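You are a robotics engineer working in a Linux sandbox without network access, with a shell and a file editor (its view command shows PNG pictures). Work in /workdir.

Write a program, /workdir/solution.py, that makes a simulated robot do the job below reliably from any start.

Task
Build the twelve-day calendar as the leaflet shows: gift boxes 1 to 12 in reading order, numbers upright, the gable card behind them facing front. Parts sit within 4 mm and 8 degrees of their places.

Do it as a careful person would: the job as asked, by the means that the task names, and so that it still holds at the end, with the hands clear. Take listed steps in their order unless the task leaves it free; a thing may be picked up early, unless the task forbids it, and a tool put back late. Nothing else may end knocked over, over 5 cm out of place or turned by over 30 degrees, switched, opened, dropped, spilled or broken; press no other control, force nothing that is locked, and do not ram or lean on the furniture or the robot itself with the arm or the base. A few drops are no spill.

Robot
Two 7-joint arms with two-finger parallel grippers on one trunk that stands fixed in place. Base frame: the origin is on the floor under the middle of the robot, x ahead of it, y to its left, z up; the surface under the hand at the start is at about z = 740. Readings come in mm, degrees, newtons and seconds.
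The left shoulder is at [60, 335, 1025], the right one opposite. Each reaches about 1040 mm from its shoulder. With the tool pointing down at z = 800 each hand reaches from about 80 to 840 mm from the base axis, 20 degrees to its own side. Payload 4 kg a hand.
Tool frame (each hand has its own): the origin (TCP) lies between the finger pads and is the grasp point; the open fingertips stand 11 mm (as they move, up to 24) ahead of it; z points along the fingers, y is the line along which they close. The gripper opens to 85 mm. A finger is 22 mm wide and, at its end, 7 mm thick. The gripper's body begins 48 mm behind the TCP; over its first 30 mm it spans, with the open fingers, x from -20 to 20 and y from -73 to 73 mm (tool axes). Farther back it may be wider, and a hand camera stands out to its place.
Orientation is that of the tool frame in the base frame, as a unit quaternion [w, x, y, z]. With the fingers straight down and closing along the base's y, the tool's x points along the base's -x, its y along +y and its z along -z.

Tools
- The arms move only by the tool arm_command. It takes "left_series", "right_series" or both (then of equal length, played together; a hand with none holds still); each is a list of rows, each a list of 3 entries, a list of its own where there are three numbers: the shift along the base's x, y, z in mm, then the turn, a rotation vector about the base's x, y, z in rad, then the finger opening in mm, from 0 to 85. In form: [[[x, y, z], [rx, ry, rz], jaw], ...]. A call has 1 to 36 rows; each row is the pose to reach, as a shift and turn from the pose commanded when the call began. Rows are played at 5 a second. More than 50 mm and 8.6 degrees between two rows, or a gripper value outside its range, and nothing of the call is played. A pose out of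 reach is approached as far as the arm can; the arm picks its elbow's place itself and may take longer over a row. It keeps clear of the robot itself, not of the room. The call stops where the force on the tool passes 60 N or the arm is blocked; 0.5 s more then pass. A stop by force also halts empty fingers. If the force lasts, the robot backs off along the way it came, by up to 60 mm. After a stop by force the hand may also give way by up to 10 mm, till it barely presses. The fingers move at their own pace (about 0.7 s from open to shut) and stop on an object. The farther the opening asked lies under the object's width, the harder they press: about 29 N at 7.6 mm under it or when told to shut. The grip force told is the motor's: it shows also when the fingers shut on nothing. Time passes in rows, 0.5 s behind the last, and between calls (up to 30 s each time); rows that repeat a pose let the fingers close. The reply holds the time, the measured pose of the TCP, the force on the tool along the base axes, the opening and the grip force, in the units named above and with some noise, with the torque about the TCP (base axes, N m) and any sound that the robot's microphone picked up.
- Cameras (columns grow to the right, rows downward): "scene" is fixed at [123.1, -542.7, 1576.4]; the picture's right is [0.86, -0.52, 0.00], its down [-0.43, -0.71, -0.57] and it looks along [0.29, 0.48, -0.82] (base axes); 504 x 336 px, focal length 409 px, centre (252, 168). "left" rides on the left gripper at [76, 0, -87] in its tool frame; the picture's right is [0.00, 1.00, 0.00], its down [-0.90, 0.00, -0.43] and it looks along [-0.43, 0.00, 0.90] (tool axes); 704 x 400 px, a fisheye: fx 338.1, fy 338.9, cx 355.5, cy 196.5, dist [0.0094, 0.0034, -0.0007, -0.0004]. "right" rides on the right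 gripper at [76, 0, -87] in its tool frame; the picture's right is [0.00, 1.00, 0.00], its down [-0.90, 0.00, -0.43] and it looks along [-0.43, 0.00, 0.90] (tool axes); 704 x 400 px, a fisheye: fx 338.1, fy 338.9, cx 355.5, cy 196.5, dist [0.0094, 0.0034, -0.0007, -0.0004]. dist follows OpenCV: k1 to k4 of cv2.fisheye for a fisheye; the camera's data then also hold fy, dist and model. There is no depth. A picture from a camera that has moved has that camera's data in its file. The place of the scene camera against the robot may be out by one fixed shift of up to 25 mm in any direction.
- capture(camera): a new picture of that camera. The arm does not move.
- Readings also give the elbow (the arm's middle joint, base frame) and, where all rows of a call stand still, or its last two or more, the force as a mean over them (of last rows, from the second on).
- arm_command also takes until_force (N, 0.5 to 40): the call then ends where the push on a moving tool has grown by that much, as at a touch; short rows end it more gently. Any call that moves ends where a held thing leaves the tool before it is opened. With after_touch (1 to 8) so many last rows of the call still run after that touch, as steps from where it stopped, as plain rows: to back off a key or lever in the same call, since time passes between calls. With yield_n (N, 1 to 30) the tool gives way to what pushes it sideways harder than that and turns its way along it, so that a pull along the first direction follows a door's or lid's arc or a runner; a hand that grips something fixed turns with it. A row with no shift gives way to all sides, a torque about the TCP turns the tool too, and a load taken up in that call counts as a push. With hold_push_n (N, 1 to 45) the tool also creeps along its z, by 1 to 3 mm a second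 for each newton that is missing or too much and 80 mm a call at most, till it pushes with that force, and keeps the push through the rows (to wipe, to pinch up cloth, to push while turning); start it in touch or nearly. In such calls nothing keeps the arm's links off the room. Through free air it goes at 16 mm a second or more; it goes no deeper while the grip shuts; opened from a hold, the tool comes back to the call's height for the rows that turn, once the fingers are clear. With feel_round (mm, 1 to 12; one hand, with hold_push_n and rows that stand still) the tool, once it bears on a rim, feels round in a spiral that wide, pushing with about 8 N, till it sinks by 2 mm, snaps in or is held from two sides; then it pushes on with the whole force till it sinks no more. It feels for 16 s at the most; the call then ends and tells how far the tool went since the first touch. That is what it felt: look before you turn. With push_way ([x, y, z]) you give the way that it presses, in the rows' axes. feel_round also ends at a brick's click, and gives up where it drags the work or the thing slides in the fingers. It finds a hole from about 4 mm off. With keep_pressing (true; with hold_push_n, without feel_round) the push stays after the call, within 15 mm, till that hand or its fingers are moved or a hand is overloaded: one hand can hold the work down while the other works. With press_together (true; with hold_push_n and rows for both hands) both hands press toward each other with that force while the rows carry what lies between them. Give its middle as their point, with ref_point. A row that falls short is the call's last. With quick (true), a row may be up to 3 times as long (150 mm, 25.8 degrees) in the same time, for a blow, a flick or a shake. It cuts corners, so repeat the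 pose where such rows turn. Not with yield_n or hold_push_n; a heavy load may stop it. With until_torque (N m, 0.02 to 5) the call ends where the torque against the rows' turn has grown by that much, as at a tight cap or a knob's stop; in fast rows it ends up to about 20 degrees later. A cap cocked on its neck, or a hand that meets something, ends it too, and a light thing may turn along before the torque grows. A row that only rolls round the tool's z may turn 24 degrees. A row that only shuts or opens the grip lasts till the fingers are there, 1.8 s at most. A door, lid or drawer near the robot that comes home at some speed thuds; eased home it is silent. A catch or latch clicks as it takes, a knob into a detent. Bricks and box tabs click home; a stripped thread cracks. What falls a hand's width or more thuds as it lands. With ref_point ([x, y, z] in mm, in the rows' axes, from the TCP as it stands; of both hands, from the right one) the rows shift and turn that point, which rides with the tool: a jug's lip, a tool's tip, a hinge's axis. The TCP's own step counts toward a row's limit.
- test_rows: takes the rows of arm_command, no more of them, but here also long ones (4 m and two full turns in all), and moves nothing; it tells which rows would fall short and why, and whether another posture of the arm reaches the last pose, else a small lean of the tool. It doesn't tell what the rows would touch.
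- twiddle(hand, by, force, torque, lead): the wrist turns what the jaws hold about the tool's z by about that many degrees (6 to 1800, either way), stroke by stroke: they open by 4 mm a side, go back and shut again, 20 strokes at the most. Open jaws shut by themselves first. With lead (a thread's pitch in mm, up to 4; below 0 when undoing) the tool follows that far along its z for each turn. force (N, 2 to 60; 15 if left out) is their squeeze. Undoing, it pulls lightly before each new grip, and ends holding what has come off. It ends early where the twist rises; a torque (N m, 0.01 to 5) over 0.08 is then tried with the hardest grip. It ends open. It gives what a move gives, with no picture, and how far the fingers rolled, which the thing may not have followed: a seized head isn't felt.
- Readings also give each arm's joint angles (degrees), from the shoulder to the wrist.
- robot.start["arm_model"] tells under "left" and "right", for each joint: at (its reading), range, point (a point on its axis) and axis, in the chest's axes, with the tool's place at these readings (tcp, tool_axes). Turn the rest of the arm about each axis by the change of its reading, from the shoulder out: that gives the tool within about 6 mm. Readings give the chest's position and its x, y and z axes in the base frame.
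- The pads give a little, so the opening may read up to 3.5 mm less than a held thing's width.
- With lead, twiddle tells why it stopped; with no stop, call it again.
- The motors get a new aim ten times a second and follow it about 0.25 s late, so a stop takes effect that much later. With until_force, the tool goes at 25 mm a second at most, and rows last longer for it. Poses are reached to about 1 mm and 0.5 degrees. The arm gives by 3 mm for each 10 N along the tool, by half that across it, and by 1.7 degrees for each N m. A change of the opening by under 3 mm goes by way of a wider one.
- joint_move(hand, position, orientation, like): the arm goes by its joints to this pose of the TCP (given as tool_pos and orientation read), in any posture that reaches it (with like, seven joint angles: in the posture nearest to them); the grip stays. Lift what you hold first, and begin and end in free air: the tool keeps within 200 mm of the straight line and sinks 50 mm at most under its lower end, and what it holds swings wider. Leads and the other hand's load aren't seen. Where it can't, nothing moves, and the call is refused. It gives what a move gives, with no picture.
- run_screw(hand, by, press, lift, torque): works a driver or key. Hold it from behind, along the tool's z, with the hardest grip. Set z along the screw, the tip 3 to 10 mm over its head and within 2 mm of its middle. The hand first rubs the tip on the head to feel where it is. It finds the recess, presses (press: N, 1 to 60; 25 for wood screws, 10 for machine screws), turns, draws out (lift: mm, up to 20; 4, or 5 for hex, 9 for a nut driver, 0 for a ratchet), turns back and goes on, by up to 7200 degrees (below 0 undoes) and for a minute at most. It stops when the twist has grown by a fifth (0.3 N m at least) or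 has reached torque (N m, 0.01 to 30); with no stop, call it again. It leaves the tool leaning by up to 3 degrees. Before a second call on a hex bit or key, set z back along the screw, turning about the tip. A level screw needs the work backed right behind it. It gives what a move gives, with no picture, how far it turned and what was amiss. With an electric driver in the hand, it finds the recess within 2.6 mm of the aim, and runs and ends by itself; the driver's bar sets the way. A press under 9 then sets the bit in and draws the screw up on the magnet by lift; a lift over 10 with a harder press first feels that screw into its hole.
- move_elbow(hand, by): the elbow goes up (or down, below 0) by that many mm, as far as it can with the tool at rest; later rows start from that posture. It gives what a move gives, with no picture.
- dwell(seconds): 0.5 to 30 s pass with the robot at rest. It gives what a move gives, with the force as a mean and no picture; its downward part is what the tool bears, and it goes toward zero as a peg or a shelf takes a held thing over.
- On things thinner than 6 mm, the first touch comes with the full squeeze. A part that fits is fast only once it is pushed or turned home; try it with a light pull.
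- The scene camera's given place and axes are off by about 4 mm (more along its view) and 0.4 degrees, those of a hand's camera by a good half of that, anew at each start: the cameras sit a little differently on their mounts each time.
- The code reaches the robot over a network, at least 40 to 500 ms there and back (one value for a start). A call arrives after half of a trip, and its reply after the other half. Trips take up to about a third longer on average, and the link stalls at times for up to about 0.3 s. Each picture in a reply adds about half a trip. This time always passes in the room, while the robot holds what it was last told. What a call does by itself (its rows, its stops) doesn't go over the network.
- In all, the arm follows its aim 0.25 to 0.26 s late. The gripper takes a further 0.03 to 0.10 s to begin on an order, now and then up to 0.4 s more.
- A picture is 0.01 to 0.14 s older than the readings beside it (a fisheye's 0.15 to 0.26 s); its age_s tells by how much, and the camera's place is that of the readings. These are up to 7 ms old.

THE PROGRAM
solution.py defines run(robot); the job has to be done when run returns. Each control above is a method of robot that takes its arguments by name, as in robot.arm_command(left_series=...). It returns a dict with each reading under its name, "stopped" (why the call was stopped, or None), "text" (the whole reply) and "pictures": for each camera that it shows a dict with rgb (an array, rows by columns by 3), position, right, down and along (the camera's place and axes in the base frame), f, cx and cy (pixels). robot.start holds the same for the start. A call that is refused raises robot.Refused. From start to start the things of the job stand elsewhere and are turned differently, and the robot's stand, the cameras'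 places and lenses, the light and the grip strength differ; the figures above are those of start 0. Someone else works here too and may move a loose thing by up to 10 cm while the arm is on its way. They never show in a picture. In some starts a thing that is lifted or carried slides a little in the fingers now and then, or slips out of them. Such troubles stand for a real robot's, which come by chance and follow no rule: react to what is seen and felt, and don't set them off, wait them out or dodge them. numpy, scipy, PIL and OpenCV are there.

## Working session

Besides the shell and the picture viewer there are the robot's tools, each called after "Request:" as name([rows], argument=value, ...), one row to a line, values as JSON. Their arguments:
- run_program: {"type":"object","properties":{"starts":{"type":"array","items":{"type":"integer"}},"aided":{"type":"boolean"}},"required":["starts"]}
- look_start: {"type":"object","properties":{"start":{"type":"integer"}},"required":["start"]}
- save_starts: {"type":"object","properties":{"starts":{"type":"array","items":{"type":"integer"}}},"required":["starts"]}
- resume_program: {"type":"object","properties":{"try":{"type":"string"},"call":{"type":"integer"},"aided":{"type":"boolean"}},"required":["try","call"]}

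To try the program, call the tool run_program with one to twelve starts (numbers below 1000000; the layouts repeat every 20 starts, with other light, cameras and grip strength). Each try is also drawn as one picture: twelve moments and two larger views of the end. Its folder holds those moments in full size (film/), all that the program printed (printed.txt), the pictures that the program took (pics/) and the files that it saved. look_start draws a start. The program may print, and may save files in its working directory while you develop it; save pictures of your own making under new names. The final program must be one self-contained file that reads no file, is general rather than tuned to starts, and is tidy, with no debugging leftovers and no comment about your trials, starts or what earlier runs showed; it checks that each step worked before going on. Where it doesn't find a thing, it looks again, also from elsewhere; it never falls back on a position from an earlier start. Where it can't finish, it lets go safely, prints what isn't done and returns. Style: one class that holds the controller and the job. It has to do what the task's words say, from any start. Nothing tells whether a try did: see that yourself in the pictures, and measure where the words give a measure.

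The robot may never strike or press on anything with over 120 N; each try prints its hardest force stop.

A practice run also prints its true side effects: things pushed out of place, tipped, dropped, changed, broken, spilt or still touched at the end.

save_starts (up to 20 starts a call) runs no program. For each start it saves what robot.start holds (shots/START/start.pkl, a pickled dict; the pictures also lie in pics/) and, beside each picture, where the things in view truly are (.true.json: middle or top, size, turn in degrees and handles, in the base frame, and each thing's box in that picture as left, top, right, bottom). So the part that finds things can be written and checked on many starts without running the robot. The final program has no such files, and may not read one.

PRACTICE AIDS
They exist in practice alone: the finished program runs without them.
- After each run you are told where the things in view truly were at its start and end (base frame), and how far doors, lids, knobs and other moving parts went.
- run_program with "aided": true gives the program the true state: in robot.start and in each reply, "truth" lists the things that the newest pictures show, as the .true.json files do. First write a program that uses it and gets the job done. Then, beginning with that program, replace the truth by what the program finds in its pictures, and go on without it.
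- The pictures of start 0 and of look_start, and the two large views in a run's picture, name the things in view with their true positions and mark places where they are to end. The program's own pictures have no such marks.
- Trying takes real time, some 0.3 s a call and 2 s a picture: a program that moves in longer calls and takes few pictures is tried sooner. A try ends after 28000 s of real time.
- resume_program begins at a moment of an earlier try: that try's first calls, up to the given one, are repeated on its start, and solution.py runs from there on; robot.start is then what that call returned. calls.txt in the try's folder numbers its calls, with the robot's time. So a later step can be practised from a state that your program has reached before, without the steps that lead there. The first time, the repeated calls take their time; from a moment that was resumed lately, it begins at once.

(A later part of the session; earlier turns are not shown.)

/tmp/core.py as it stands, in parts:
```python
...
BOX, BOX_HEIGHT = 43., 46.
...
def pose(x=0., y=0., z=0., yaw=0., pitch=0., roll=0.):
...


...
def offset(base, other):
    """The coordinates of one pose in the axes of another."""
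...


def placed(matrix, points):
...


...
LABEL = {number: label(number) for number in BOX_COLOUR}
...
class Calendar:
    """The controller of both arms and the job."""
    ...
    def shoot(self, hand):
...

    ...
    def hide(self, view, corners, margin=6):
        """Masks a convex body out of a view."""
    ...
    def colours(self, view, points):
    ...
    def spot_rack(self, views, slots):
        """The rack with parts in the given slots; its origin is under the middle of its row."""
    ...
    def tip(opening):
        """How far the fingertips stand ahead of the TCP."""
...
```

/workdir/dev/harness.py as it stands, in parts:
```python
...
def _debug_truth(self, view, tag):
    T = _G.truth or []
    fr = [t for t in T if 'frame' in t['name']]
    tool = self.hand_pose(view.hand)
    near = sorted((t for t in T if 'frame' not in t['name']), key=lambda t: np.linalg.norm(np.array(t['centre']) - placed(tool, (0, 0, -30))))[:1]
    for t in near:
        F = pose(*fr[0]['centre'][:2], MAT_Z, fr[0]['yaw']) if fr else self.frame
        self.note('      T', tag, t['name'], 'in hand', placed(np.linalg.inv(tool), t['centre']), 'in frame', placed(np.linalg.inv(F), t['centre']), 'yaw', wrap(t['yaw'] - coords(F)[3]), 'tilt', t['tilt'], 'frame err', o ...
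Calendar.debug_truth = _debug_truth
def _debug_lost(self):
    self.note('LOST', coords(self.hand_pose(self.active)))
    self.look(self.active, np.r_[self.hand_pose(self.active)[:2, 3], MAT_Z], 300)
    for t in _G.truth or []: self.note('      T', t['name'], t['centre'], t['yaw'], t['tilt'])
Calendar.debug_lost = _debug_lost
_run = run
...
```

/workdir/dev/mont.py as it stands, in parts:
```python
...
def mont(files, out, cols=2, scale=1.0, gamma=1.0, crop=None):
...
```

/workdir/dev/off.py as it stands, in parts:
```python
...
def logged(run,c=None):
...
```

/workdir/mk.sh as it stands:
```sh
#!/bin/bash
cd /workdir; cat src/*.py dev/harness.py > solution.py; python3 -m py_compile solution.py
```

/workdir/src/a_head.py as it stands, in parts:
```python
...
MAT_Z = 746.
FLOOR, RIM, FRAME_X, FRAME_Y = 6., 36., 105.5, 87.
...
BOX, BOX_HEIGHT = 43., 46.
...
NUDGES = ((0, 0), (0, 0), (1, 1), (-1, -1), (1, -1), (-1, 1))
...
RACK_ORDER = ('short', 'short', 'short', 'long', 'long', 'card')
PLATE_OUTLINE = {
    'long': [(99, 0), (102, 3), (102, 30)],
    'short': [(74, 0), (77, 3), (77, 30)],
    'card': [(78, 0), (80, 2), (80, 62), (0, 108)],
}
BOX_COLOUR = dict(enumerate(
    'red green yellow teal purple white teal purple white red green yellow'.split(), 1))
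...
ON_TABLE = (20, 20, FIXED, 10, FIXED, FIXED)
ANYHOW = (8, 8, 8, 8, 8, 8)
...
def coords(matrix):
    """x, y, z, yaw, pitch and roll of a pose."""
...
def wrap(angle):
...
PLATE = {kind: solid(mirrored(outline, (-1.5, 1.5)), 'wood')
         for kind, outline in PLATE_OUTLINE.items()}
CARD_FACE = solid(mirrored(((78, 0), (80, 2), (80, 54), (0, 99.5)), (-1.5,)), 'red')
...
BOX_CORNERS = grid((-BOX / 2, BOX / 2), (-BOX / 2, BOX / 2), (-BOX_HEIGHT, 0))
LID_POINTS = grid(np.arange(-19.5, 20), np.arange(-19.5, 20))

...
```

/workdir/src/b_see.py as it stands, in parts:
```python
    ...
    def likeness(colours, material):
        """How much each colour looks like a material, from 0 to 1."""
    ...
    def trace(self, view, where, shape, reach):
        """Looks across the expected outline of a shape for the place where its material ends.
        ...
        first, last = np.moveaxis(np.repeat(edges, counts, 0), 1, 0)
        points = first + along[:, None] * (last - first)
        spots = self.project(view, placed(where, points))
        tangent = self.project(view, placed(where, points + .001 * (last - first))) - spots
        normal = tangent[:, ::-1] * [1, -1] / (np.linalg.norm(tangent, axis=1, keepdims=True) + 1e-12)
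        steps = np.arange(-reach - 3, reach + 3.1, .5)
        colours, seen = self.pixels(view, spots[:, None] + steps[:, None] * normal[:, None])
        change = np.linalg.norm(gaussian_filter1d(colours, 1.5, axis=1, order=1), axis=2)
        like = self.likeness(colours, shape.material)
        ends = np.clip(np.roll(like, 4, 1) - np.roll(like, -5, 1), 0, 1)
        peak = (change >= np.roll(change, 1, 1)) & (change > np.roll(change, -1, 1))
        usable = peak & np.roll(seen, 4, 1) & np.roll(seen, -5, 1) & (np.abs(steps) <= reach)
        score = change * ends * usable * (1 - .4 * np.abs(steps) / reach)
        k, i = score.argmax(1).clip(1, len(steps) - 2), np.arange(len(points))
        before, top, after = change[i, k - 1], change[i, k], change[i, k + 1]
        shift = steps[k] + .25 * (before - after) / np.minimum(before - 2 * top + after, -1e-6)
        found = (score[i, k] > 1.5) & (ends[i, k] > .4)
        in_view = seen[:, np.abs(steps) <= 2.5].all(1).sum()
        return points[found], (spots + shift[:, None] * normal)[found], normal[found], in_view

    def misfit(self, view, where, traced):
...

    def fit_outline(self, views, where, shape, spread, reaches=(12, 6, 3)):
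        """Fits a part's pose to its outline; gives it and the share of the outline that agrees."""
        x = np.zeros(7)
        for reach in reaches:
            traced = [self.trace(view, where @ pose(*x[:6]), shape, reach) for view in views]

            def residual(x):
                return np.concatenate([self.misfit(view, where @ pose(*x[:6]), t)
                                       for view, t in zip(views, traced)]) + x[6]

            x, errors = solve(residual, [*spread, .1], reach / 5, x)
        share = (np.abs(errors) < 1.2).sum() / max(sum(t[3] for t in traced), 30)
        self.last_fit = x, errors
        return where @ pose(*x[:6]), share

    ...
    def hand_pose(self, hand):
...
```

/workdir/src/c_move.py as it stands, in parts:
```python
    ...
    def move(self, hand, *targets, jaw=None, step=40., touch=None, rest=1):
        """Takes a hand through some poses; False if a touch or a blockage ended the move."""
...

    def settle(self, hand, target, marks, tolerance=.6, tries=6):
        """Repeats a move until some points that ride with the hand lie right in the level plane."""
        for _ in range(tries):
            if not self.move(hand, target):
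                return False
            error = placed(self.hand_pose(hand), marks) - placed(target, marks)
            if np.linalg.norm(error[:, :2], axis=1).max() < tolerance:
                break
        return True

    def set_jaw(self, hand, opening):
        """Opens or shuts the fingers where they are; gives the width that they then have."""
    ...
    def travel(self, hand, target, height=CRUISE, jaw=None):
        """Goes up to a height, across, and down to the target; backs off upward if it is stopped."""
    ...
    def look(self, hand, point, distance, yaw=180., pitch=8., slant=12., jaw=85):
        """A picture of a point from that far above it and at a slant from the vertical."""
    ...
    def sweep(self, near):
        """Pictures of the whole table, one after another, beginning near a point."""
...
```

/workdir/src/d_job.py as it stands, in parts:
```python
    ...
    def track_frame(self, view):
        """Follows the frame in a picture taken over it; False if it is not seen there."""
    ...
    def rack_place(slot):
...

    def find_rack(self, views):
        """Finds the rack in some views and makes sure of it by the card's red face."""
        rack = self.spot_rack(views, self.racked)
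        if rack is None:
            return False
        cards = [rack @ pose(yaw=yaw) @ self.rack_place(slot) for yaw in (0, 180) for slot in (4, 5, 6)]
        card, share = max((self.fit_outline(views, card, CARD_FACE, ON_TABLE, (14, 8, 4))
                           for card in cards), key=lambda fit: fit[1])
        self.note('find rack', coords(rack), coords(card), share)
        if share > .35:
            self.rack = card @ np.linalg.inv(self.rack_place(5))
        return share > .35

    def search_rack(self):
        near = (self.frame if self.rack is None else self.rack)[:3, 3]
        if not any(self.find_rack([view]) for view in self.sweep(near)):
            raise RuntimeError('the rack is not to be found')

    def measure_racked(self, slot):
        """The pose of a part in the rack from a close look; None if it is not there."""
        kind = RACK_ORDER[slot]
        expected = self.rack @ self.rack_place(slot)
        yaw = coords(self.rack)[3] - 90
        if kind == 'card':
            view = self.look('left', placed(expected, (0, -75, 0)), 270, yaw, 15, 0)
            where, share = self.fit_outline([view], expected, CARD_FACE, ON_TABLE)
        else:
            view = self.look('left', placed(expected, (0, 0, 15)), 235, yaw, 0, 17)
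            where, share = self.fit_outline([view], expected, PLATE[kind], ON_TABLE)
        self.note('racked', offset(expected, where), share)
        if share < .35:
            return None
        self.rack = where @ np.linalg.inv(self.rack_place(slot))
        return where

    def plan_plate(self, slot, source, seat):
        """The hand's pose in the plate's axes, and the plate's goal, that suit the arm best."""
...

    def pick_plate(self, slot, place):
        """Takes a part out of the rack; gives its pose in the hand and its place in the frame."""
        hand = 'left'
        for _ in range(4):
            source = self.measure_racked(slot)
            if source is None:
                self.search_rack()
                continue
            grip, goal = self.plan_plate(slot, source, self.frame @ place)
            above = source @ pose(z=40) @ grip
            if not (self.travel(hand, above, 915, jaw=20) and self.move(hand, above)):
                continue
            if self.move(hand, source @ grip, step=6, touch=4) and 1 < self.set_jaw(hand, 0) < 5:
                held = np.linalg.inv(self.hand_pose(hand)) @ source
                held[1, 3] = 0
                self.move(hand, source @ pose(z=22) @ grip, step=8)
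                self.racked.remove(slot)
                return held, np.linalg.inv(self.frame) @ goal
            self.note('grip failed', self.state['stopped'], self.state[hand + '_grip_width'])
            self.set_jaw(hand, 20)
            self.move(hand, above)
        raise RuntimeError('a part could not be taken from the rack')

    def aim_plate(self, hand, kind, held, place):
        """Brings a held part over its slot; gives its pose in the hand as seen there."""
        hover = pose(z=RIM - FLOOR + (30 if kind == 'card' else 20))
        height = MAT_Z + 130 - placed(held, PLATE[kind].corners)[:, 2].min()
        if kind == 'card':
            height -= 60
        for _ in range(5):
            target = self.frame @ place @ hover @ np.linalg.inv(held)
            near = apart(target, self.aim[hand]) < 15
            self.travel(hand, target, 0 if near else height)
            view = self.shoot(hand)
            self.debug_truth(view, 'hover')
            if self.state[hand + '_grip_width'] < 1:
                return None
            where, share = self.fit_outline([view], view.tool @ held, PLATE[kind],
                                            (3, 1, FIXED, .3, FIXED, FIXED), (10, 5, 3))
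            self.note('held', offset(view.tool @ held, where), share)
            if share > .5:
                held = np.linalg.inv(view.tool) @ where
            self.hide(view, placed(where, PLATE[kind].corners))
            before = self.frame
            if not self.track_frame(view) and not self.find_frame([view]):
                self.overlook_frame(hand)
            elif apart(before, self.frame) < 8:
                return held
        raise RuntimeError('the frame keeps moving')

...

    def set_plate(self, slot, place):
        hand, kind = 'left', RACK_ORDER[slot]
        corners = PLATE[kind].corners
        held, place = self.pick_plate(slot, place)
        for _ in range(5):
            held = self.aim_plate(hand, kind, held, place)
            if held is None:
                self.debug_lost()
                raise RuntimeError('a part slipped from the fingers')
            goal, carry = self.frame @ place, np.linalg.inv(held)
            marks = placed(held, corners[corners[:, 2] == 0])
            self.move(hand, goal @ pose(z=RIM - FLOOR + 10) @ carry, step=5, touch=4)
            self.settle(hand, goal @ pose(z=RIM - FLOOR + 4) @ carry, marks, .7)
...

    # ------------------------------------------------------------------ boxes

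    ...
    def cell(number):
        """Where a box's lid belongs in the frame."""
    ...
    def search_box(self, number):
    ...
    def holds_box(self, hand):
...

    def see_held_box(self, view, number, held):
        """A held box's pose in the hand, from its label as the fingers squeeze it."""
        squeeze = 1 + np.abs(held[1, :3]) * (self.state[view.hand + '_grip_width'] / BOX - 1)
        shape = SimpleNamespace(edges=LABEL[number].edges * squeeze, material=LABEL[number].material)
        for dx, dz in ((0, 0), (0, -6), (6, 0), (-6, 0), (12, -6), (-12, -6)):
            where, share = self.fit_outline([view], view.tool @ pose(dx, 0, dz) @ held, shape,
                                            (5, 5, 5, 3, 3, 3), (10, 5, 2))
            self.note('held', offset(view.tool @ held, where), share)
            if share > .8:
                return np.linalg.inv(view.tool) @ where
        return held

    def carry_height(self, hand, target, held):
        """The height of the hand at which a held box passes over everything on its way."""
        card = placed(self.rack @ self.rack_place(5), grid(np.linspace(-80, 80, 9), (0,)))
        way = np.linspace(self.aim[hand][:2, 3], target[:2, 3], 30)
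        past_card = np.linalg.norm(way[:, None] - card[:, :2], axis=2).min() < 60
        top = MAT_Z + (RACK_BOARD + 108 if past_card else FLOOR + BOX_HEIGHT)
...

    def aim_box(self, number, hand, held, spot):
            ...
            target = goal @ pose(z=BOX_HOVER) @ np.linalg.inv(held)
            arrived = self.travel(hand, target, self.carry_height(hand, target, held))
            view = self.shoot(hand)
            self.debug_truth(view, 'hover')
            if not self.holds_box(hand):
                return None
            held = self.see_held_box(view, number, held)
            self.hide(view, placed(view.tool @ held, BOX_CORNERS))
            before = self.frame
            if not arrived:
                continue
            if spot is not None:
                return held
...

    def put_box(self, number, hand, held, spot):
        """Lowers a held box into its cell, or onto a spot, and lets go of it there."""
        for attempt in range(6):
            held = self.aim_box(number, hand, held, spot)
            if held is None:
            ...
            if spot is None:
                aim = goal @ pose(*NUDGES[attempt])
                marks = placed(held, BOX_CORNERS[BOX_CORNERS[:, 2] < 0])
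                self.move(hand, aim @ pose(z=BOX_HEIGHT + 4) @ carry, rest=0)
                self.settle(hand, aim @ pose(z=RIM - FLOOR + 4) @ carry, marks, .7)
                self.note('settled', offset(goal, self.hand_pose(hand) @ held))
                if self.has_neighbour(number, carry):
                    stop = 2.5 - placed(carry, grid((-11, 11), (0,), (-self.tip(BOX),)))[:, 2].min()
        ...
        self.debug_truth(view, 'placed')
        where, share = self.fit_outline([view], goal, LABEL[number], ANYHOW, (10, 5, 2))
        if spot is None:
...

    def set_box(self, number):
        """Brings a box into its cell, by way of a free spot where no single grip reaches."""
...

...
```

View /workdir/view/m.png

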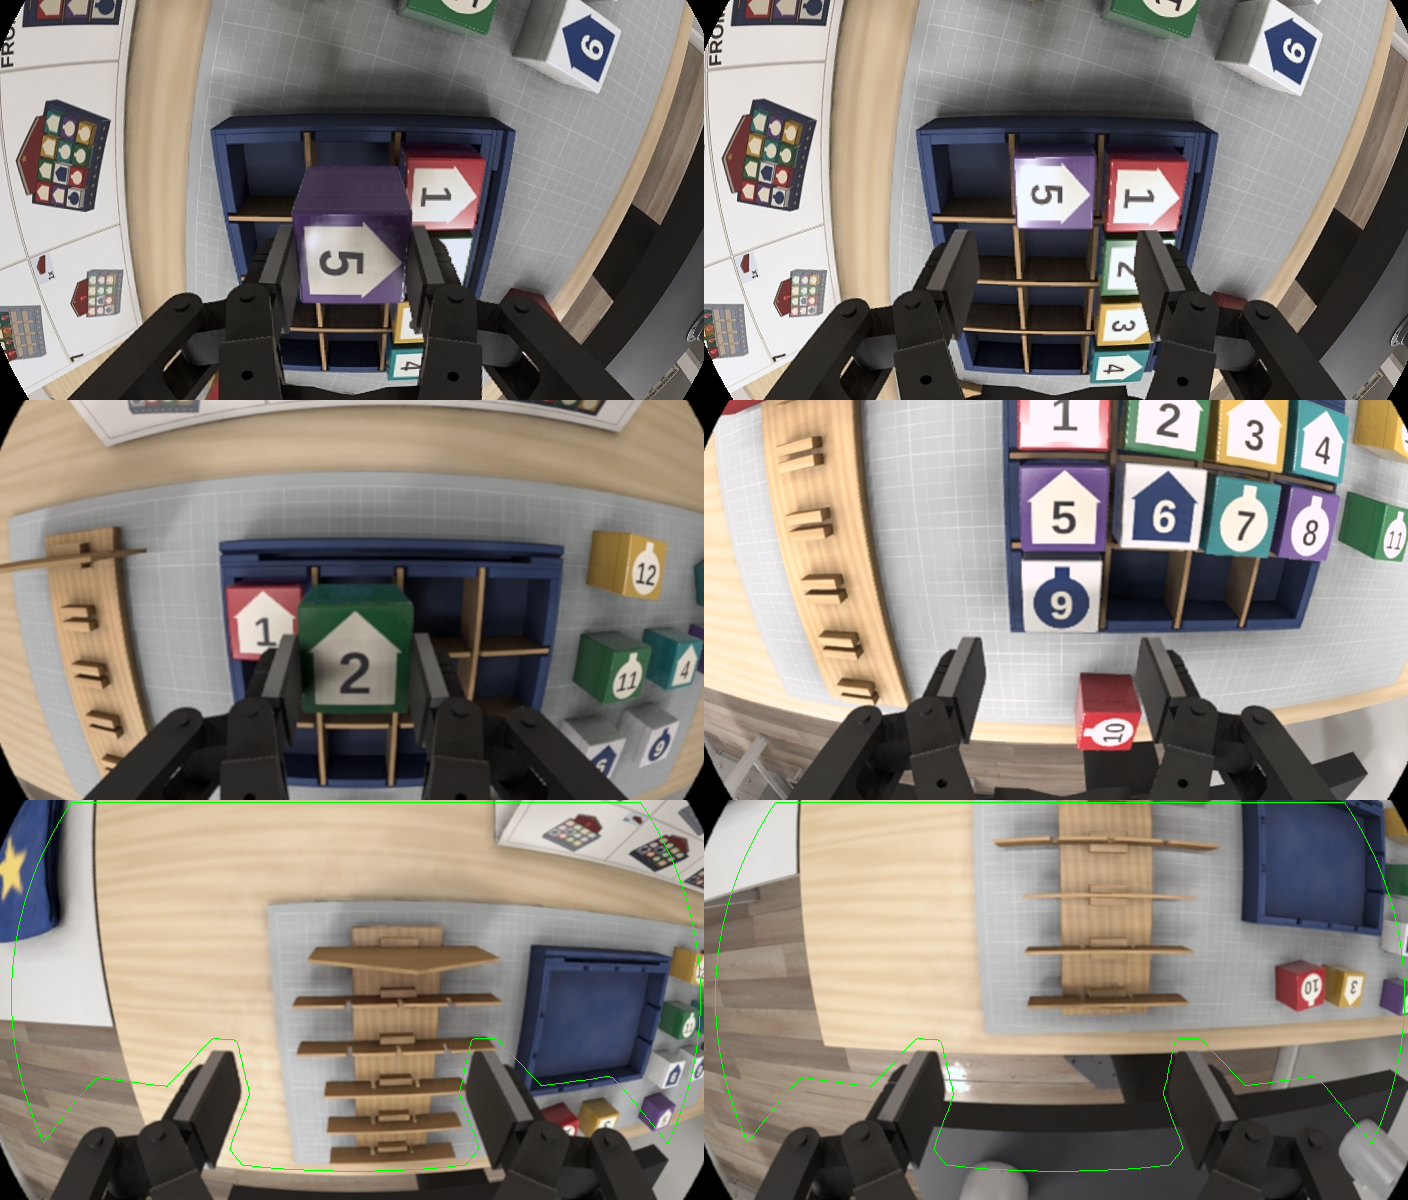

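```bash
cd /workdir; python3 - <<'E'
s=open('src/b_see.py').read()
s=s.replace("""    def fit_outline(self, views, where, shape, spread, reaches=(12, 6, 3)):
        \"\"\"Fits a part's pose to its outline; gives it and the share of the outline that agrees.\"\"\"
        x = np.zeros(7)
        for reach in reaches:
            traced = [self.trace(view, where @ pose(*x[:6]), shape, reach) for view in views]

            def residual(x):
                return np.concatenate([self.misfit(view, where @ pose(*x[:6]), t)
                                       for view, t in zip(views, traced)]) + x[6]
""","""    def fit_outline(self, views, where, shape, spread, reaches=(12, 6, 3), extra=()):
        \"\"\"Fits a part's pose to its outline; gives it and the share of the outline that agrees.\"\"\"
        x = np.zeros(7)
        pairs = list(product(views, (shape, *extra)))
        for reach in reaches:
            traced = [self.trace(view, where @ pose(*x[:6]), part, reach) for view, part in pairs]

            def residual(x):
                return np.concatenate([self.misfit(view, where @ pose(*x[:6]), t)
                                       for (view, _), t in zip(pairs, traced)]) + x[6]
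""")
s=s.replace("""        like = self.likeness(colours, shape.material)
        ends = np.clip(np.roll(like, 4, 1) - np.roll(like, -5, 1), 0, 1)
""","""        ends = np.ones_like(change)
        if shape.material:
            like = self.likeness(colours, shape.material)
            ends = np.clip(np.roll(like, 4, 1) - np.roll(like, -5, 1), 0, 1)
""")
s=s.replace("found = (score[i, k] > 1.5) & (ends[i, k] > .4)","found = (score[i, k] > .8) & (ends[i, k] > .4)")
open('src/b_see.py','w').write(s)
E
cd dev; cat > t11.py <<'E'
from off import *
import re
Calendar.note=lambda s,*a: None
def cases(run):
    out=[]; n=None
    for l in open(f'/workdir/runs/{run}/out.txt'):
        m=re.match(r'#\d+ \d+s box (\d+) (left|right) \[(\S+) (\S+)\]',l)
        if m: n=int(m[1]); turn=float(m[3]); lean=float(m[4])
        m=re.match(r'#(\d+) \d+s held',l)
        if m and n and not (out and out[-1][0]=='p%03d'%int(m[1])): out.append(('p%03d'%int(m[1]),n,turn,lean))
    return out
C={'009_start0':[(p,n+1,t,0) for n,(p,t) in enumerate([('p142',270),('p157',0),('p176',180),('p192',0),('p210',270),('p227',0),('p243',0),('p260',0),('p274',270)])]}
for r in sys.argv[1:]: C[r]=cases(r)
if __name__=='__main__':
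  for run in C:
    c,get,L=logged(run)
    for p,n,turn,lean in C[run]:
        v=get(p); t=[x for x in L[p]['truth'] if np.linalg.norm(np.array(x['centre'])-v.tool[:3,3])<45]
        if not t: continue
        t=t[0]; tool=c.hand_pose(v.hand)
        true=placed(np.linalg.inv(tool),t['centre'])
        held=pose(*true)@np.linalg.inv(pose(0,0,0,turn,lean))@pose(z=23)
        g=c.state[v.hand+'_grip_width']
        sq=1+np.abs(held[1,:3])*(g/BOX-1)
        S=SimpleNamespace(edges=LABEL[n].edges*sq,material=LABEL[n].material)
        foot=SimpleNamespace(edges=placed(pose(yaw=turn),[[(-21.2,-17,-46),(-21.2,17,-46)]]*2),material=None)
        w0=v.tool@held; o=''
        for ex in ((),(foot,)):
            w,sh=c.fit_outline([v],w0,S,(5,5,5,3,3,3),(6,3,2),ex)
            e=offset(w0@pose(yaw=turn),w@pose(yaw=turn)); b=placed(np.linalg.inv(w0@pose(yaw=turn)),placed(w,(0,0,-46)))
            o+=' | x %4.1f y %4.1f z %4.1f pitch %4.1f roll %4.1f bottom %4.1f %4.1f sh %.2f'%(e[0],e[1],e[2],e[4],e[5],b[0],b[1],sh)
        print(run[4:],n,v.hand[0],int(lean),g,t['tilt'],o)
E
python3 t11.py 010_start2 010_start3
```

```text
start0 1 r 0 42.3 0  | x  0.6 y  0.3 z  0.8 pitch -0.7 roll -0.1 bottom  1.2  0.2 sh 1.00 | x  0.1 y  0.3 z  1.7 pitch  0.3 roll -0.2 bottom -0.2  0.2 sh 1.00
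start0 2 r 0 41.9 1  | x -1.0 y -0.3 z  1.3 pitch -0.0 roll  0.4 bottom -0.9  0.1 sh 0.97 | x -0.8 y -0.3 z  1.0 pitch -0.4 roll  0.4 bottom -0.5  0.0 sh 0.97
start0 3 r 0 42.1 1  | x  0.3 y  0.5 z  0.8 pitch -0.7 roll -0.1 bottom  0.9  0.4 sh 1.00 | x  0.1 y  0.4 z  1.1 pitch -0.3 roll -0.1 bottom  0.3  0.4 sh 1.03
start0 4 r 0 41.8 0  | x -1.0 y -0.3 z  0.8 pitch  0.1 roll  0.3 bottom -1.1 -0.0 sh 1.00 | x -0.6 y -0.3 z  0.3 pitch -0.3 roll  0.2 bottom -0.4 -0.1 sh 0.98
start0 5 r 0 42.0 0  | x  0.3 y  1.0 z  1.0 pitch  0.7 roll -0.2 bottom -0.2  0.8 sh 1.00 | x  0.5 y  1.0 z  0.7 pitch  0.4 roll -0.1 bottom  0.1  0.9 sh 0.96
start0 6 r 0 42.0 1  | x  0.8 y -0.5 z  0.0 pitch -0.3 roll -0.5 bottom  1.0 -0.8 sh 0.98 | x  0.6 y -0.5 z  0.3 pitch -0.0 roll -0.4 bottom  0.6 -0.8 sh 1.00
start0 7 r 0 41.9 0  | x -0.6 y  0.2 z  0.7 pitch -0.5 roll  0.3 bottom -0.2  0.4 sh 1.00 | x -0.7 y  0.2 z  0.7 pitch -0.4 roll  0.2 bottom -0.4  0.4 sh 1.00
start0 8 r 0 41.8 1  | x -0.2 y  0.4 z  1.0 pitch -0.5 roll  0.3 bottom  0.1  0.7 sh 1.00 | x -0.2 y  0.4 z  1.0 pitch -0.5 roll  0.3 bottom  0.2  0.7 sh 1.00
start0 9 r 0 42.0 1  | x -0.6 y -0.6 z  1.6 pitch  0.7 roll  0.3 bottom -1.2 -0.3 sh 1.00 | x -0.2 y -0.6 z  1.0 pitch  0.1 roll  0.2 bottom -0.2 -0.4 sh 1.00
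start2 1 r 0 41.4 0  | x  1.2 y -0.9 z -0.5 pitch -1.0 roll  0.3 bottom  2.0 -0.6 sh 0.98 | x  0.9 y -0.9 z -0.1 pitch -0.6 roll  0.4 bottom  1.4 -0.6 sh 1.00
start2 1 l 0 41.4 0  | x -0.5 y -0.3 z  0.3 pitch -1.1 roll  0.6 bottom  0.4  0.2 sh 1.00 | x -1.1 y -0.3 z  1.0 pitch -0.3 roll  0.7 bottom -0.9  0.2 sh 1.02
start2 2 l 14 40.3 1  | x -0.3 y  0.3 z  4.7 pitch  2.4 roll -0.1 bottom -2.3  0.2 sh 1.00 | x  0.2 y  0.3 z  3.1 pitch -0.1 roll -0.0 bottom  0.3  0.3 sh 1.00
start2 2 l 14 40.3 3  | x -1.1 y -0.3 z  3.8 pitch  2.5 roll -0.2 bottom -3.1 -0.5 sh 1.00 | x -0.5 y -0.3 z  2.1 pitch -0.1 roll -0.0 bottom -0.4 -0.3 sh 1.00
start2 2 l 14 40.3 3  | x -1.0 y  0.4 z  3.9 pitch  2.6 roll -0.2 bottom -3.1  0.2 sh 1.00 | x -0.4 y  0.4 z  2.2 pitch -0.2 roll  0.1 bottom -0.3  0.5 sh 1.00
start2 3 l 0 41.9 0  | x -0.8 y -0.1 z  0.9 pitch -0.5 roll  0.3 bottom -0.3  0.2 sh 1.02 | x -1.0 y -0.1 z  1.1 pitch -0.3 roll  0.2 bottom -0.7  0.1 sh 1.01
start2 4 r 0 42.2 0  | x  0.1 y -0.9 z -0.0 pitch -1.1 roll  0.2 bottom  1.0 -0.7 sh 0.97 | x -0.4 y -0.9 z  0.7 pitch -0.2 roll  0.3 bottom -0.3 -0.6 sh 1.00
start2 5 l 0 42.0 0  | x -0.9 y -0.1 z  2.0 pitch -0.1 roll -0.1 bottom -0.9 -0.2 sh 1.00 | x -0.9 y -0.1 z  2.0 pitch -0.0 roll -0.1 bottom -0.9 -0.2 sh 1.00
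start2 6 l 0 42.2 0  | x  0.0 y  0.1 z  1.1 pitch -0.0 roll -0.2 bottom  0.0 -0.1 sh 1.00 | x -0.4 y  0.1 z  1.7 pitch  0.6 roll -0.2 bottom -0.9 -0.1 sh 1.00
start2 7 r 0 41.5 1  | x  0.0 y  0.2 z  1.0 pitch  0.3 roll  0.2 bottom -0.2  0.3 sh 1.00 | x  0.3 y  0.2 z  0.7 pitch -0.0 roll  0.1 bottom  0.3  0.3 sh 1.00
start2 8 r 0 41.9 0  | x  0.3 y  0.3 z  0.7 pitch  0.7 roll -0.2 bottom -0.2  0.1 sh 1.00 | x  0.6 y  0.3 z  0.3 pitch  0.2 roll -0.2 bottom  0.5  0.1 sh 1.00
start2 9 r 0 40.8 0  | x  0.7 y  0.0 z -0.1 pitch  0.2 roll -0.2 bottom  0.5 -0.1 sh 1.00 | x  0.7 y  0.0 z -0.1 pitch  0.2 roll -0.0 bottom  0.5  0.0 sh 1.00
start3 1 r 0 42.2 0  | x  0.5 y  0.4 z  0.2 pitch -1.4 roll -0.0 bottom  1.6  0.4 sh 0.99 | x -0.1 y  0.4 z  1.0 pitch -0.4 roll -0.1 bottom  0.2  0.3 sh 1.00
start3 2 r 0 42.0 0  | x -0.0 y -0.0 z  0.2 pitch  0.1 roll  0.2 bottom -0.1  0.2 sh 1.00 | x  0.2 y -0.0 z -0.1 pitch -0.2 roll  0.2 bottom  0.3  0.2 sh 1.00
start3 3 r 0 42.0 1  | x -0.0 y -1.1 z  0.7 pitch -0.5 roll  1.0 bottom  0.4 -0.3 sh 1.00 | x -0.0 y -1.1 z  0.8 pitch -0.5 roll  1.0 bottom  0.4 -0.3 sh 1.00
start3 4 r 0 42.0 0  | x -0.2 y -0.2 z  0.4 pitch  1.0 roll -0.1 bottom -1.0 -0.3 sh 1.00 | x  0.6 y -0.2 z -0.6 pitch -0.3 roll -0.2 bottom  0.9 -0.4 sh 1.00
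start3 5 r 0 42.1 0  | x  0.7 y -0.3 z -0.1 pitch -0.8 roll  0.1 bottom  1.3 -0.2 sh 1.00 | x  0.4 y -0.3 z  0.2 pitch -0.6 roll  0.3 bottom  0.9 -0.1 sh 1.00
```

```bash
cd /workdir; grep -E "held|settled|inserted|frame \[| T " runs/010_start3/out.txt | head -42 | cut -c1-170| sed 's/in hand/H/; s/in frame/F/'; cd dev; cat > t8.py <<'E'
from off import *
ims=[]
c,get,L=logged('005_start1'); c.mount['left']=np.array([-.84,-1.01,-.41,.2,.02,-.14])
xs=np.arange(-110,110,.16); zs=np.arange(38,-6,-.16)
P=np.stack(np.broadcast_arrays(xs[None,:],-1.5,zs[:,None]),-1)
T=L['left_r1']['truth']
for name,k,n,s in (('long divider',1,'left_r4',1),('short divider',0,'left_r3',-1),('short divider',2,'left_r4',1)):
    t=[t for t in T if t['name']==name][k]; w=pose(*t['centre'][:2],758,t['yaw'])
    v=get(n); col,seen=c.colours(v,placed(w,P*[1,s,1])); im=np.clip(col*1.3,0,255).astype(np.uint8)[:,:,::-1].copy()
    for x in range(-100,101,10): cv2.line(im,(int((x+110)/.16),0),(int((x+110)/.16),10),(0,255,0))
    for z in range(0,31,10): cv2.line(im,(0,int((38-z)/.16)),(10,int((38-z)/.16)),(0,255,0))
    ims.append(im)
mont(ims,'/workdir/view/m.png',1,1.0)
E
python3 t8.py
```

```text
#6 22s find frame [564.1 -51.8 746.0 102.6 0.0 0.0] 0.71
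#34 88s       T hover long divider H [24.2 0.0 -24.6] F [-1.0 17.7 72.0] yaw -180.00 tilt 0 frame err [0.1 -1.3 -0.3]
#34 88s held [0.0 0.1 0.0 0.1 0.0 -0.0] 1.00
#34 88s frame [0.3 1.1 0.0 -0.0 0.0 0.0] 0.98
#37 93s settled [-0.1 -0.3 34.1 -0.0 0.2 -0.1]
#38 97s inserted [-1.0 0.5 0.1 -0.0 0.0 -0.1]
#41 101s       T released long divider H [26.5 -0.9 -72.8] F [1.1 18.2 21.0] yaw -180.00 tilt 0 frame err [0.4 -0.3 -0.3]
#52 124s       T hover long divider H [68.1 0.3 -15.0] F [-0.5 -28.6 71.0] yaw -180.00 tilt 0 frame err [0.4 -0.3 -0.3]
#52 124s held [-1.2 0.5 0.0 0.2 0.0 -0.0] 0.63
#52 124s frame [-0.1 -0.5 0.0 0.0 0.0 0.0] 0.88
#56 131s settled [0.2 0.3 33.9 0.1 0.0 0.0]
#57 134s inserted [0.2 0.5 -0.1 0.1 0.0 0.2]
#60 138s       T released long divider H [76.3 -0.5 -63.7] F [0.1 -30.8 21.0] yaw -180.00 tilt 0 frame err [0.5 0.2 -0.2]
#71 162s       T hover short divider H [0.1 -0.3 -23.9] F [-48.2 -4.3 71.0] yaw 90.00 tilt 0 frame err [0.5 0.2 -0.2]
#71 162s held [0.0 -0.1 0.0 0.2 0.0 0.0] 0.89
#71 162s frame [-0.3 -0.8 0.0 0.0 0.0 0.0] 1.00
#73 166s settled [-0.2 -0.4 34.5 -0.1 0.1 -0.1]
#74 170s inserted [-0.5 0.2 0.0 0.0 0.1 -0.1]
#77 174s       T released short divider H [-0.8 -0.3 -73.2] F [-48.9 -7.2 21.0] yaw 90.00 tilt 0 frame err [0.2 -0.6 -0.2]
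#88 197s       T hover short divider H [0.4 -0.3 -27.8] F [1.3 -7.5 68.0] yaw 90.00 tilt 0 frame err [0.2 -0.6 -0.2]
#88 197s held [-0.3 -0.2 0.0 0.1 0.0 0.0] 0.87
#88 197s frame [-0.4 -0.6 0.0 0.1 0.0 0.0] 1.00
#94 207s settled [-0.2 -0.1 34.1 -0.1 -0.2 0.2]
#95 209s inserted [0.4 0.1 30.9 -0.1 -0.2 0.2]
#98 212s       T hover short divider H [-0.2 0.5 -28.1] F [-0.8 -8.0 67.0] yaw 90.00 tilt 0 frame err [-0.2 -1.2 -0.0]
#98 212s held [0.0 0.0 0.0 -0.0 0.0 0.0] 0.89
#98 212s frame [-0.0 0.2 0.0 0.0 0.0 0.0] 1.00
#105 223s settled [0.1 0.1 33.0 -0.1 0.1 -0.1]
#106 225s inserted [0.0 0.2 29.9 -0.1 0.1 -0.1]
#109 228s       T hover short divider H [0.3 0.3 -29.0] F [-0.6 -7.0 67.0] yaw 90.00 tilt 1 frame err [-0.2 -1.0 0.0]
#109 228s held [0.1 -0.0 0.0 -0.0 0.0 -0.0] 0.87
#109 228s frame [0.1 0.0 0.0 -0.0 0.0 0.0] 1.00
#111 232s settled [-0.1 -0.0 34.3 -0.1 0.1 -0.1]
#112 236s inserted [0.3 -0.3 4.1 -0.2 -0.3 -0.3]
#115 239s       T released short divider H [0.3 -1.8 -75.6] F [0.4 -7.3 21.0] yaw 90.00 tilt 0 frame err [-0.1 -1.0 0.0]
#126 262s       T hover short divider H [0.2 0.0 -22.2] F [49.4 -8.3 71.0] yaw 90.00 tilt 0 frame err [-0.1 -1.0 0.0]
#126 262s held [-0.5 -0.1 0.0 0.1 0.0 0.0] 0.85
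#126 262s frame [-0.2 -0.3 0.0 0.0 0.0 0.0] 1.00
#128 266s settled [0.2 -0.1 33.8 0.2 -0.1 0.1]
#129 270s inserted [-0.4 0.5 -0.3 0.1 -0.1 0.1]
#132 274s       T released short divider H [0.9 0.3 -72.3] F [48.9 -6.2 21.0] yaw 90.00 tilt 0 frame err [-0.1 -0.3 0.0]
#142 300s       T hover gift box H [-1.0 -0.1 -34.8] F [-73.5 41.6 90.0] yaw 0.00 tilt 0 frame err [-0.1 -0.3 0.0]
```

View /workdir/view/m.png

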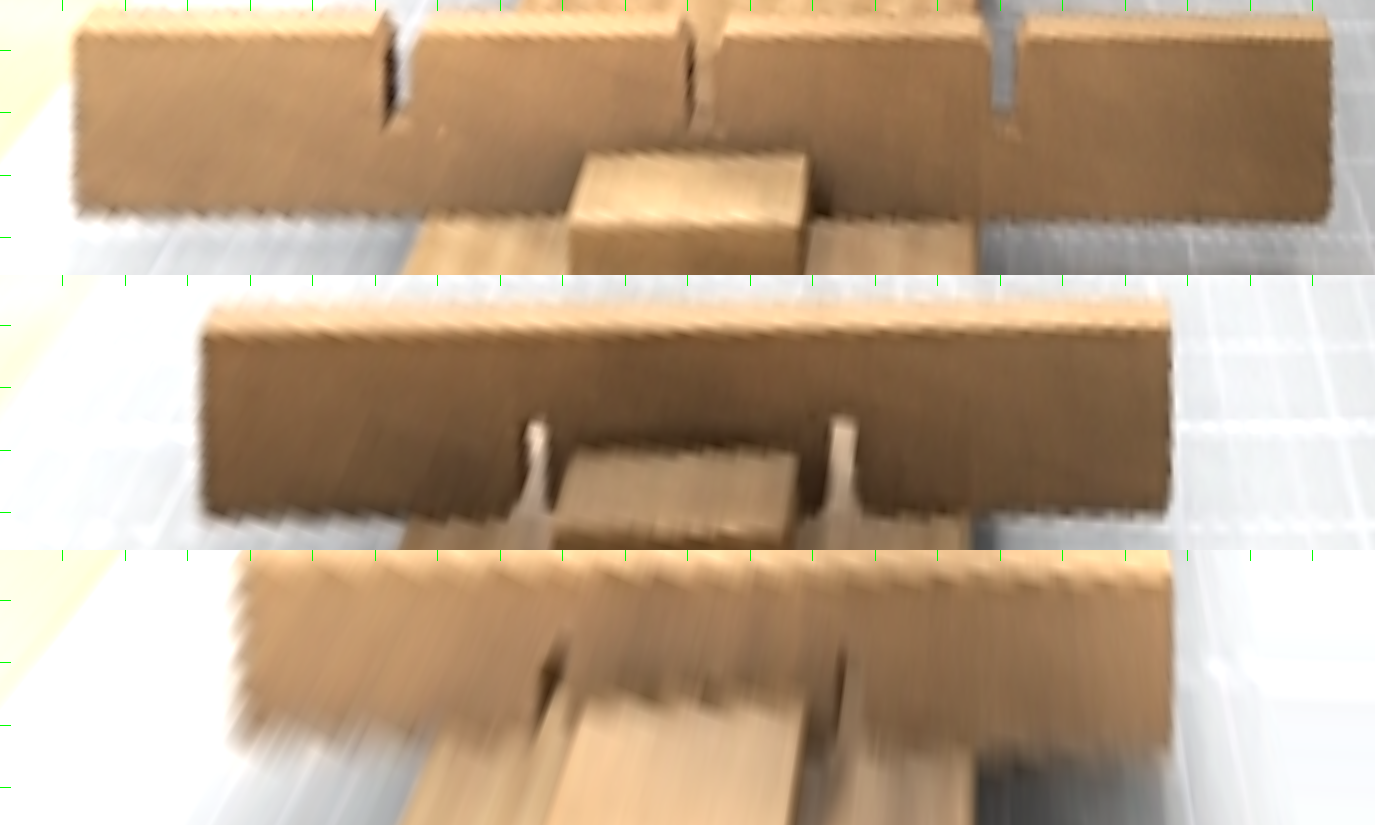

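```bash
cd /workdir; python3 - <<'E'
s=open('src/d_job.py').read()
# rack
a=s.index("    def find_rack("); b=s.index("    def measure_racked(")
s=s[:a]+'''    def find_rack(self, views):
        """Finds the rack in some views and makes sure of it by a look at the card's red face."""
        rack = self.spot_rack(views, self.racked)
        if rack is None:
            return False
        yaw = min(coords(rack)[3] + np.array([0, 180]), key=lambda yaw: abs(wrap(yaw - 200)))
        view = self.look('left', rack[:3, 3], 290, yaw, 15, 0)
        closer = self.spot_rack([view], self.racked)
        cards = [(rack if closer is None else closer) @ pose(yaw=yaw) @ self.rack_place(slot)
                 for yaw in (0, 180) for slot in (4, 5, 6)]
        card, share = max((self.fit_outline([view], card, CARD_FACE, ON_TABLE, (14, 8, 4))
                           for card in cards), key=lambda fit: fit[1])
        self.note('find rack', coords(rack), coords(card), share)
        if share > .35:
            self.rack = card @ np.linalg.inv(self.rack_place(5))
        return share > .35

    def search_rack(self):
        near = (self.frame if self.rack is None else self.rack)[:3, 3]
        if not any(self.find_rack([view]) for view in self.sweep(near)):
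            raise RuntimeError('the rack is not to be found')

'''+s[b:]
a=s.index("    def pick_plate("); b=s.index("    def aim_plate(")
s=s[:a]+'''    def pick_plate(self, slot, place):
        """Takes a part out of the rack; gives its pose in the hand and its place in the frame."""
        hand = 'left'
        for _ in range(3):
            source = self.measure_racked(slot)
            if source is None:
                self.search_rack()
                continue
            grip, goal = self.plan_plate(slot, source, self.frame @ place)
            above = source @ pose(z=28) @ grip
            if not (self.travel(hand, above, 915, jaw=20) and self.move(hand, above)):
                continue
            if self.move(hand, source @ grip, step=6, touch=4) and 1 < self.set_jaw(hand, 0) < 5:
                held = np.linalg.inv(self.hand_pose(hand)) @ source
                held[1, 3] = 0
                self.move(hand, source @ pose(z=22) @ grip, step=8, rest=0)
                return held, np.linalg.inv(self.frame) @ goal
            self.note('grip failed', self.state['stopped'], self.state[hand + '_grip_width'])
            self.set_jaw(hand, 20)
            self.move(hand, above)
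        raise RuntimeError('a part could not be taken from the rack')

    def holds_plate(self, hand):
        return self.state[hand + '_grip_width'] > 1

'''+s[b:]
s=s.replace("""            self.travel(hand, target, 0 if near else height)
            view = self.shoot(hand)
            self.debug_truth(view, 'hover')
            if self.state[hand + '_grip_width'] < 1:
                return None
""","""            arrived = self.holds_plate(hand) and self.travel(hand, target, 0 if near else height)
            if not self.holds_plate(hand):
                return None
            if not arrived:
                continue
            view = self.shoot(hand)
            self.debug_truth(view, 'hover')
""")
a=s.index("    def set_plate("); b=s.index("    # ------------------------------------------------------------------ boxes")
s=s[:a]+'''    def press(self, hand, where):
        """Presses shut fingertips on a top at a pose; gives how far above that they came to rest."""
        touching = where @ pose(0, 3.5, self.tip(0))
        self.move(hand, pose(z=22) @ touching, jaw=0, rest=3)
        self.move(hand, pose(z=-4) @ touching, step=3, touch=9)
        height = offset(touching, self.hand_pose(hand))[2]
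        self.move(hand, pose(z=30) @ touching, rest=0)
        self.note('pressed', height)
        return height

    def put_plate(self, hand, kind, held, place):
        """Lowers a held part into its slot and presses it home; False if it left the fingers."""
        corners = PLATE[kind].corners
        for nudge in NUDGES:
            held = self.aim_plate(hand, kind, held, place)
            if held is None:
                return False
            goal, carry = self.frame @ place, np.linalg.inv(held)
            aim = goal @ pose(*nudge)
            self.settle(hand, aim @ pose(z=RIM - FLOOR + 10) @ carry,
                        placed(held, corners[corners[:, 2] == 0]))
            self.move(hand, aim @ pose(z=-2) @ carry, step=3, touch=12)
            error = offset(goal, self.hand_pose(hand) @ held)
            self.note('inserted', error)
            if error[2] < 13:
                break
            self.move(hand, aim @ pose(z=RIM + 14) @ carry, step=10)
        else:
            raise RuntimeError(f'the {NAMES[kind]} does not go into its slot')
        self.set_jaw(hand, 16)
        self.move(hand, goal @ pose(z=45) @ carry, step=15, rest=0)
        top = goal @ pose(0, 0, corners[:, 2].max(), *coords(carry)[3:])
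        if not any(abs(self.press(hand, top)) < 2.5 for _ in range(2)):
            raise RuntimeError(f'the {NAMES[kind]} does not sit in its slot')
        self.debug_truth(self.shoot(hand), 'released')
        return True

    def set_plate(self, slot, place):
        for _ in range(3):
            held, turned = self.pick_plate(slot, place)
            if self.put_plate('left', RACK_ORDER[slot], held, turned):
                self.racked.remove(slot)
                return
            self.debug_lost()
        raise RuntimeError('a part keeps slipping from the fingers')

'''+s[b:]
a=s.index("    def see_held_box("); b=s.index("    def carry_height(")
s=s[:a]+'''    def see_held_box(self, view, number, held):
        """A held box's pose in the hand, from its squeezed label and its near lower edge."""
        ratio = np.clip(self.state[view.hand + '_grip_width'] / BOX, .96, 1)
        lid = SimpleNamespace(edges=LABEL[number].edges * (1 + np.abs(held[1, :3]) * (ratio - 1)),
                              material=LABEL[number].material)
        turn = 90 * round(coords(np.linalg.inv(held))[3] / 90)
        foot = SimpleNamespace(edges=placed(pose(yaw=turn), BOX_FOOT), material=None)
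        for dx, dz in ((0, 0), (0, -6), (6, 0), (-6, 0), (12, -6), (-12, -6)):
            where, share = self.fit_outline([view], view.tool @ pose(dx, 0, dz) @ held, lid,
                                            (5, 5, 5, 3, 3, 3), (10, 5))
            where, share = self.fit_outline([view], where, lid, (5, 5, 5, 3, 3, 3), (7, 4, 2), [foot])
            self.note('held', offset(view.tool @ held, where), share)
            if share > .8:
                return np.linalg.inv(view.tool) @ where
        return held

'''+s[b:]
s=s.replace("""            arrived = self.travel(hand, target, self.carry_height(hand, target, held))
            view = self.shoot(hand)
            self.debug_truth(view, 'hover')
            if not self.holds_box(hand):
                return None
            held = self.see_held_box(view, number, held)
            self.hide(view, placed(view.tool @ held, BOX_CORNERS))
            before = self.frame
            if not arrived:
                continue
""","""            arrived = self.travel(hand, target, self.carry_height(hand, target, held))
            if not self.holds_box(hand):
                return None
            if not arrived:
                continue
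            view = self.shoot(hand)
            self.debug_truth(view, 'hover')
            held = self.see_held_box(view, number, held)
            self.hide(view, placed(view.tool @ held, BOX_CORNERS))
            before = self.frame
""")
s=s.replace("for attempt in range(6):\n            held = self.aim_box","for nudge in NUDGES:\n            held = self.aim_box").replace("pose(*NUDGES[attempt])","pose(*nudge)")
s=s.replace("""                self.settle(hand, aim @ pose(z=RIM - FLOOR + 4) @ carry, marks, .7)
                self.note('settled', offset(goal, self.hand_pose(hand) @ held))
""","""                self.settle(hand, aim @ pose(z=RIM - FLOOR + 4) @ carry, marks)
""")
a=s.index("        where, share = self.fit_outline([view], goal, LABEL[number], ANYHOW"); b=s.index("    def set_box(")
s=s[:a]+'''        where, share = self.fit_outline([view], goal, LABEL[number], ON_TABLE, (10, 5, 2))
        if spot is None:
            self.hide(view, placed(where, BOX_CORNERS))
            self.track_frame(view)
        free, _ = self.fit_outline([view], where, LABEL[number], ANYHOW, (3, 2))
        self.note('placed', offset(self.frame @ self.cell(number) if spot is None else spot, where), share, offset(where, free))
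        self.boxes[number] = where
        if share < .7:
            self.search_box(number)

'''+s[b:]
open('src/d_job.py','w').write(s)
h=open('src/a_head.py').read()
h=h.replace("LID_POINTS =","BOX_FOOT = np.array([[(-21.2, -17, -BOX_HEIGHT), (-21.2, 17, -BOX_HEIGHT)]] * 2)\nLID_POINTS =")
h=h.replace("BOX_COLOUR = dict(","NAMES = {'long': 'long divider', 'short': 'short divider', 'card': 'gable card'}\nBOX_COLOUR = dict(")
h=h.replace("[(99, 0), (102, 3), (102, 30)]","[(100, 0), (102, 2), (102, 30)]").replace("[(74, 0), (77, 3), (77, 30)]","[(75, 0), (77, 2), (77, 30)]")
open('src/a_head.py','w').write(h)
m=open('src/c_move.py').read()
m=m.replace("tolerance=.6, tries=6","tolerance=.8, tries=4")
open('src/c_move.py','w').write(m)
d=open('dev/harness.py').read()
d=d.replace("""    self.look(self.active, np.r_[self.hand_pose(self.active)[:2, 3], MAT_Z], 300)
    for t in _G.truth or []: self.note('      T', t['name'], t['centre'], t['yaw'], t['tilt'])""","""    self.look(self.active, np.r_[self.hand_pose(self.active)[:2, 3], MAT_Z], 300)
    for t in _G.truth or []:
        if t['tilt'] > 2 or 'box' not in t['name']: self.note('      L', t['name'], t['centre'], t['yaw'], t['tilt'])""")
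open('dev/harness.py','w').write(d)
E
./mk.sh
```

```text
(no output)
```

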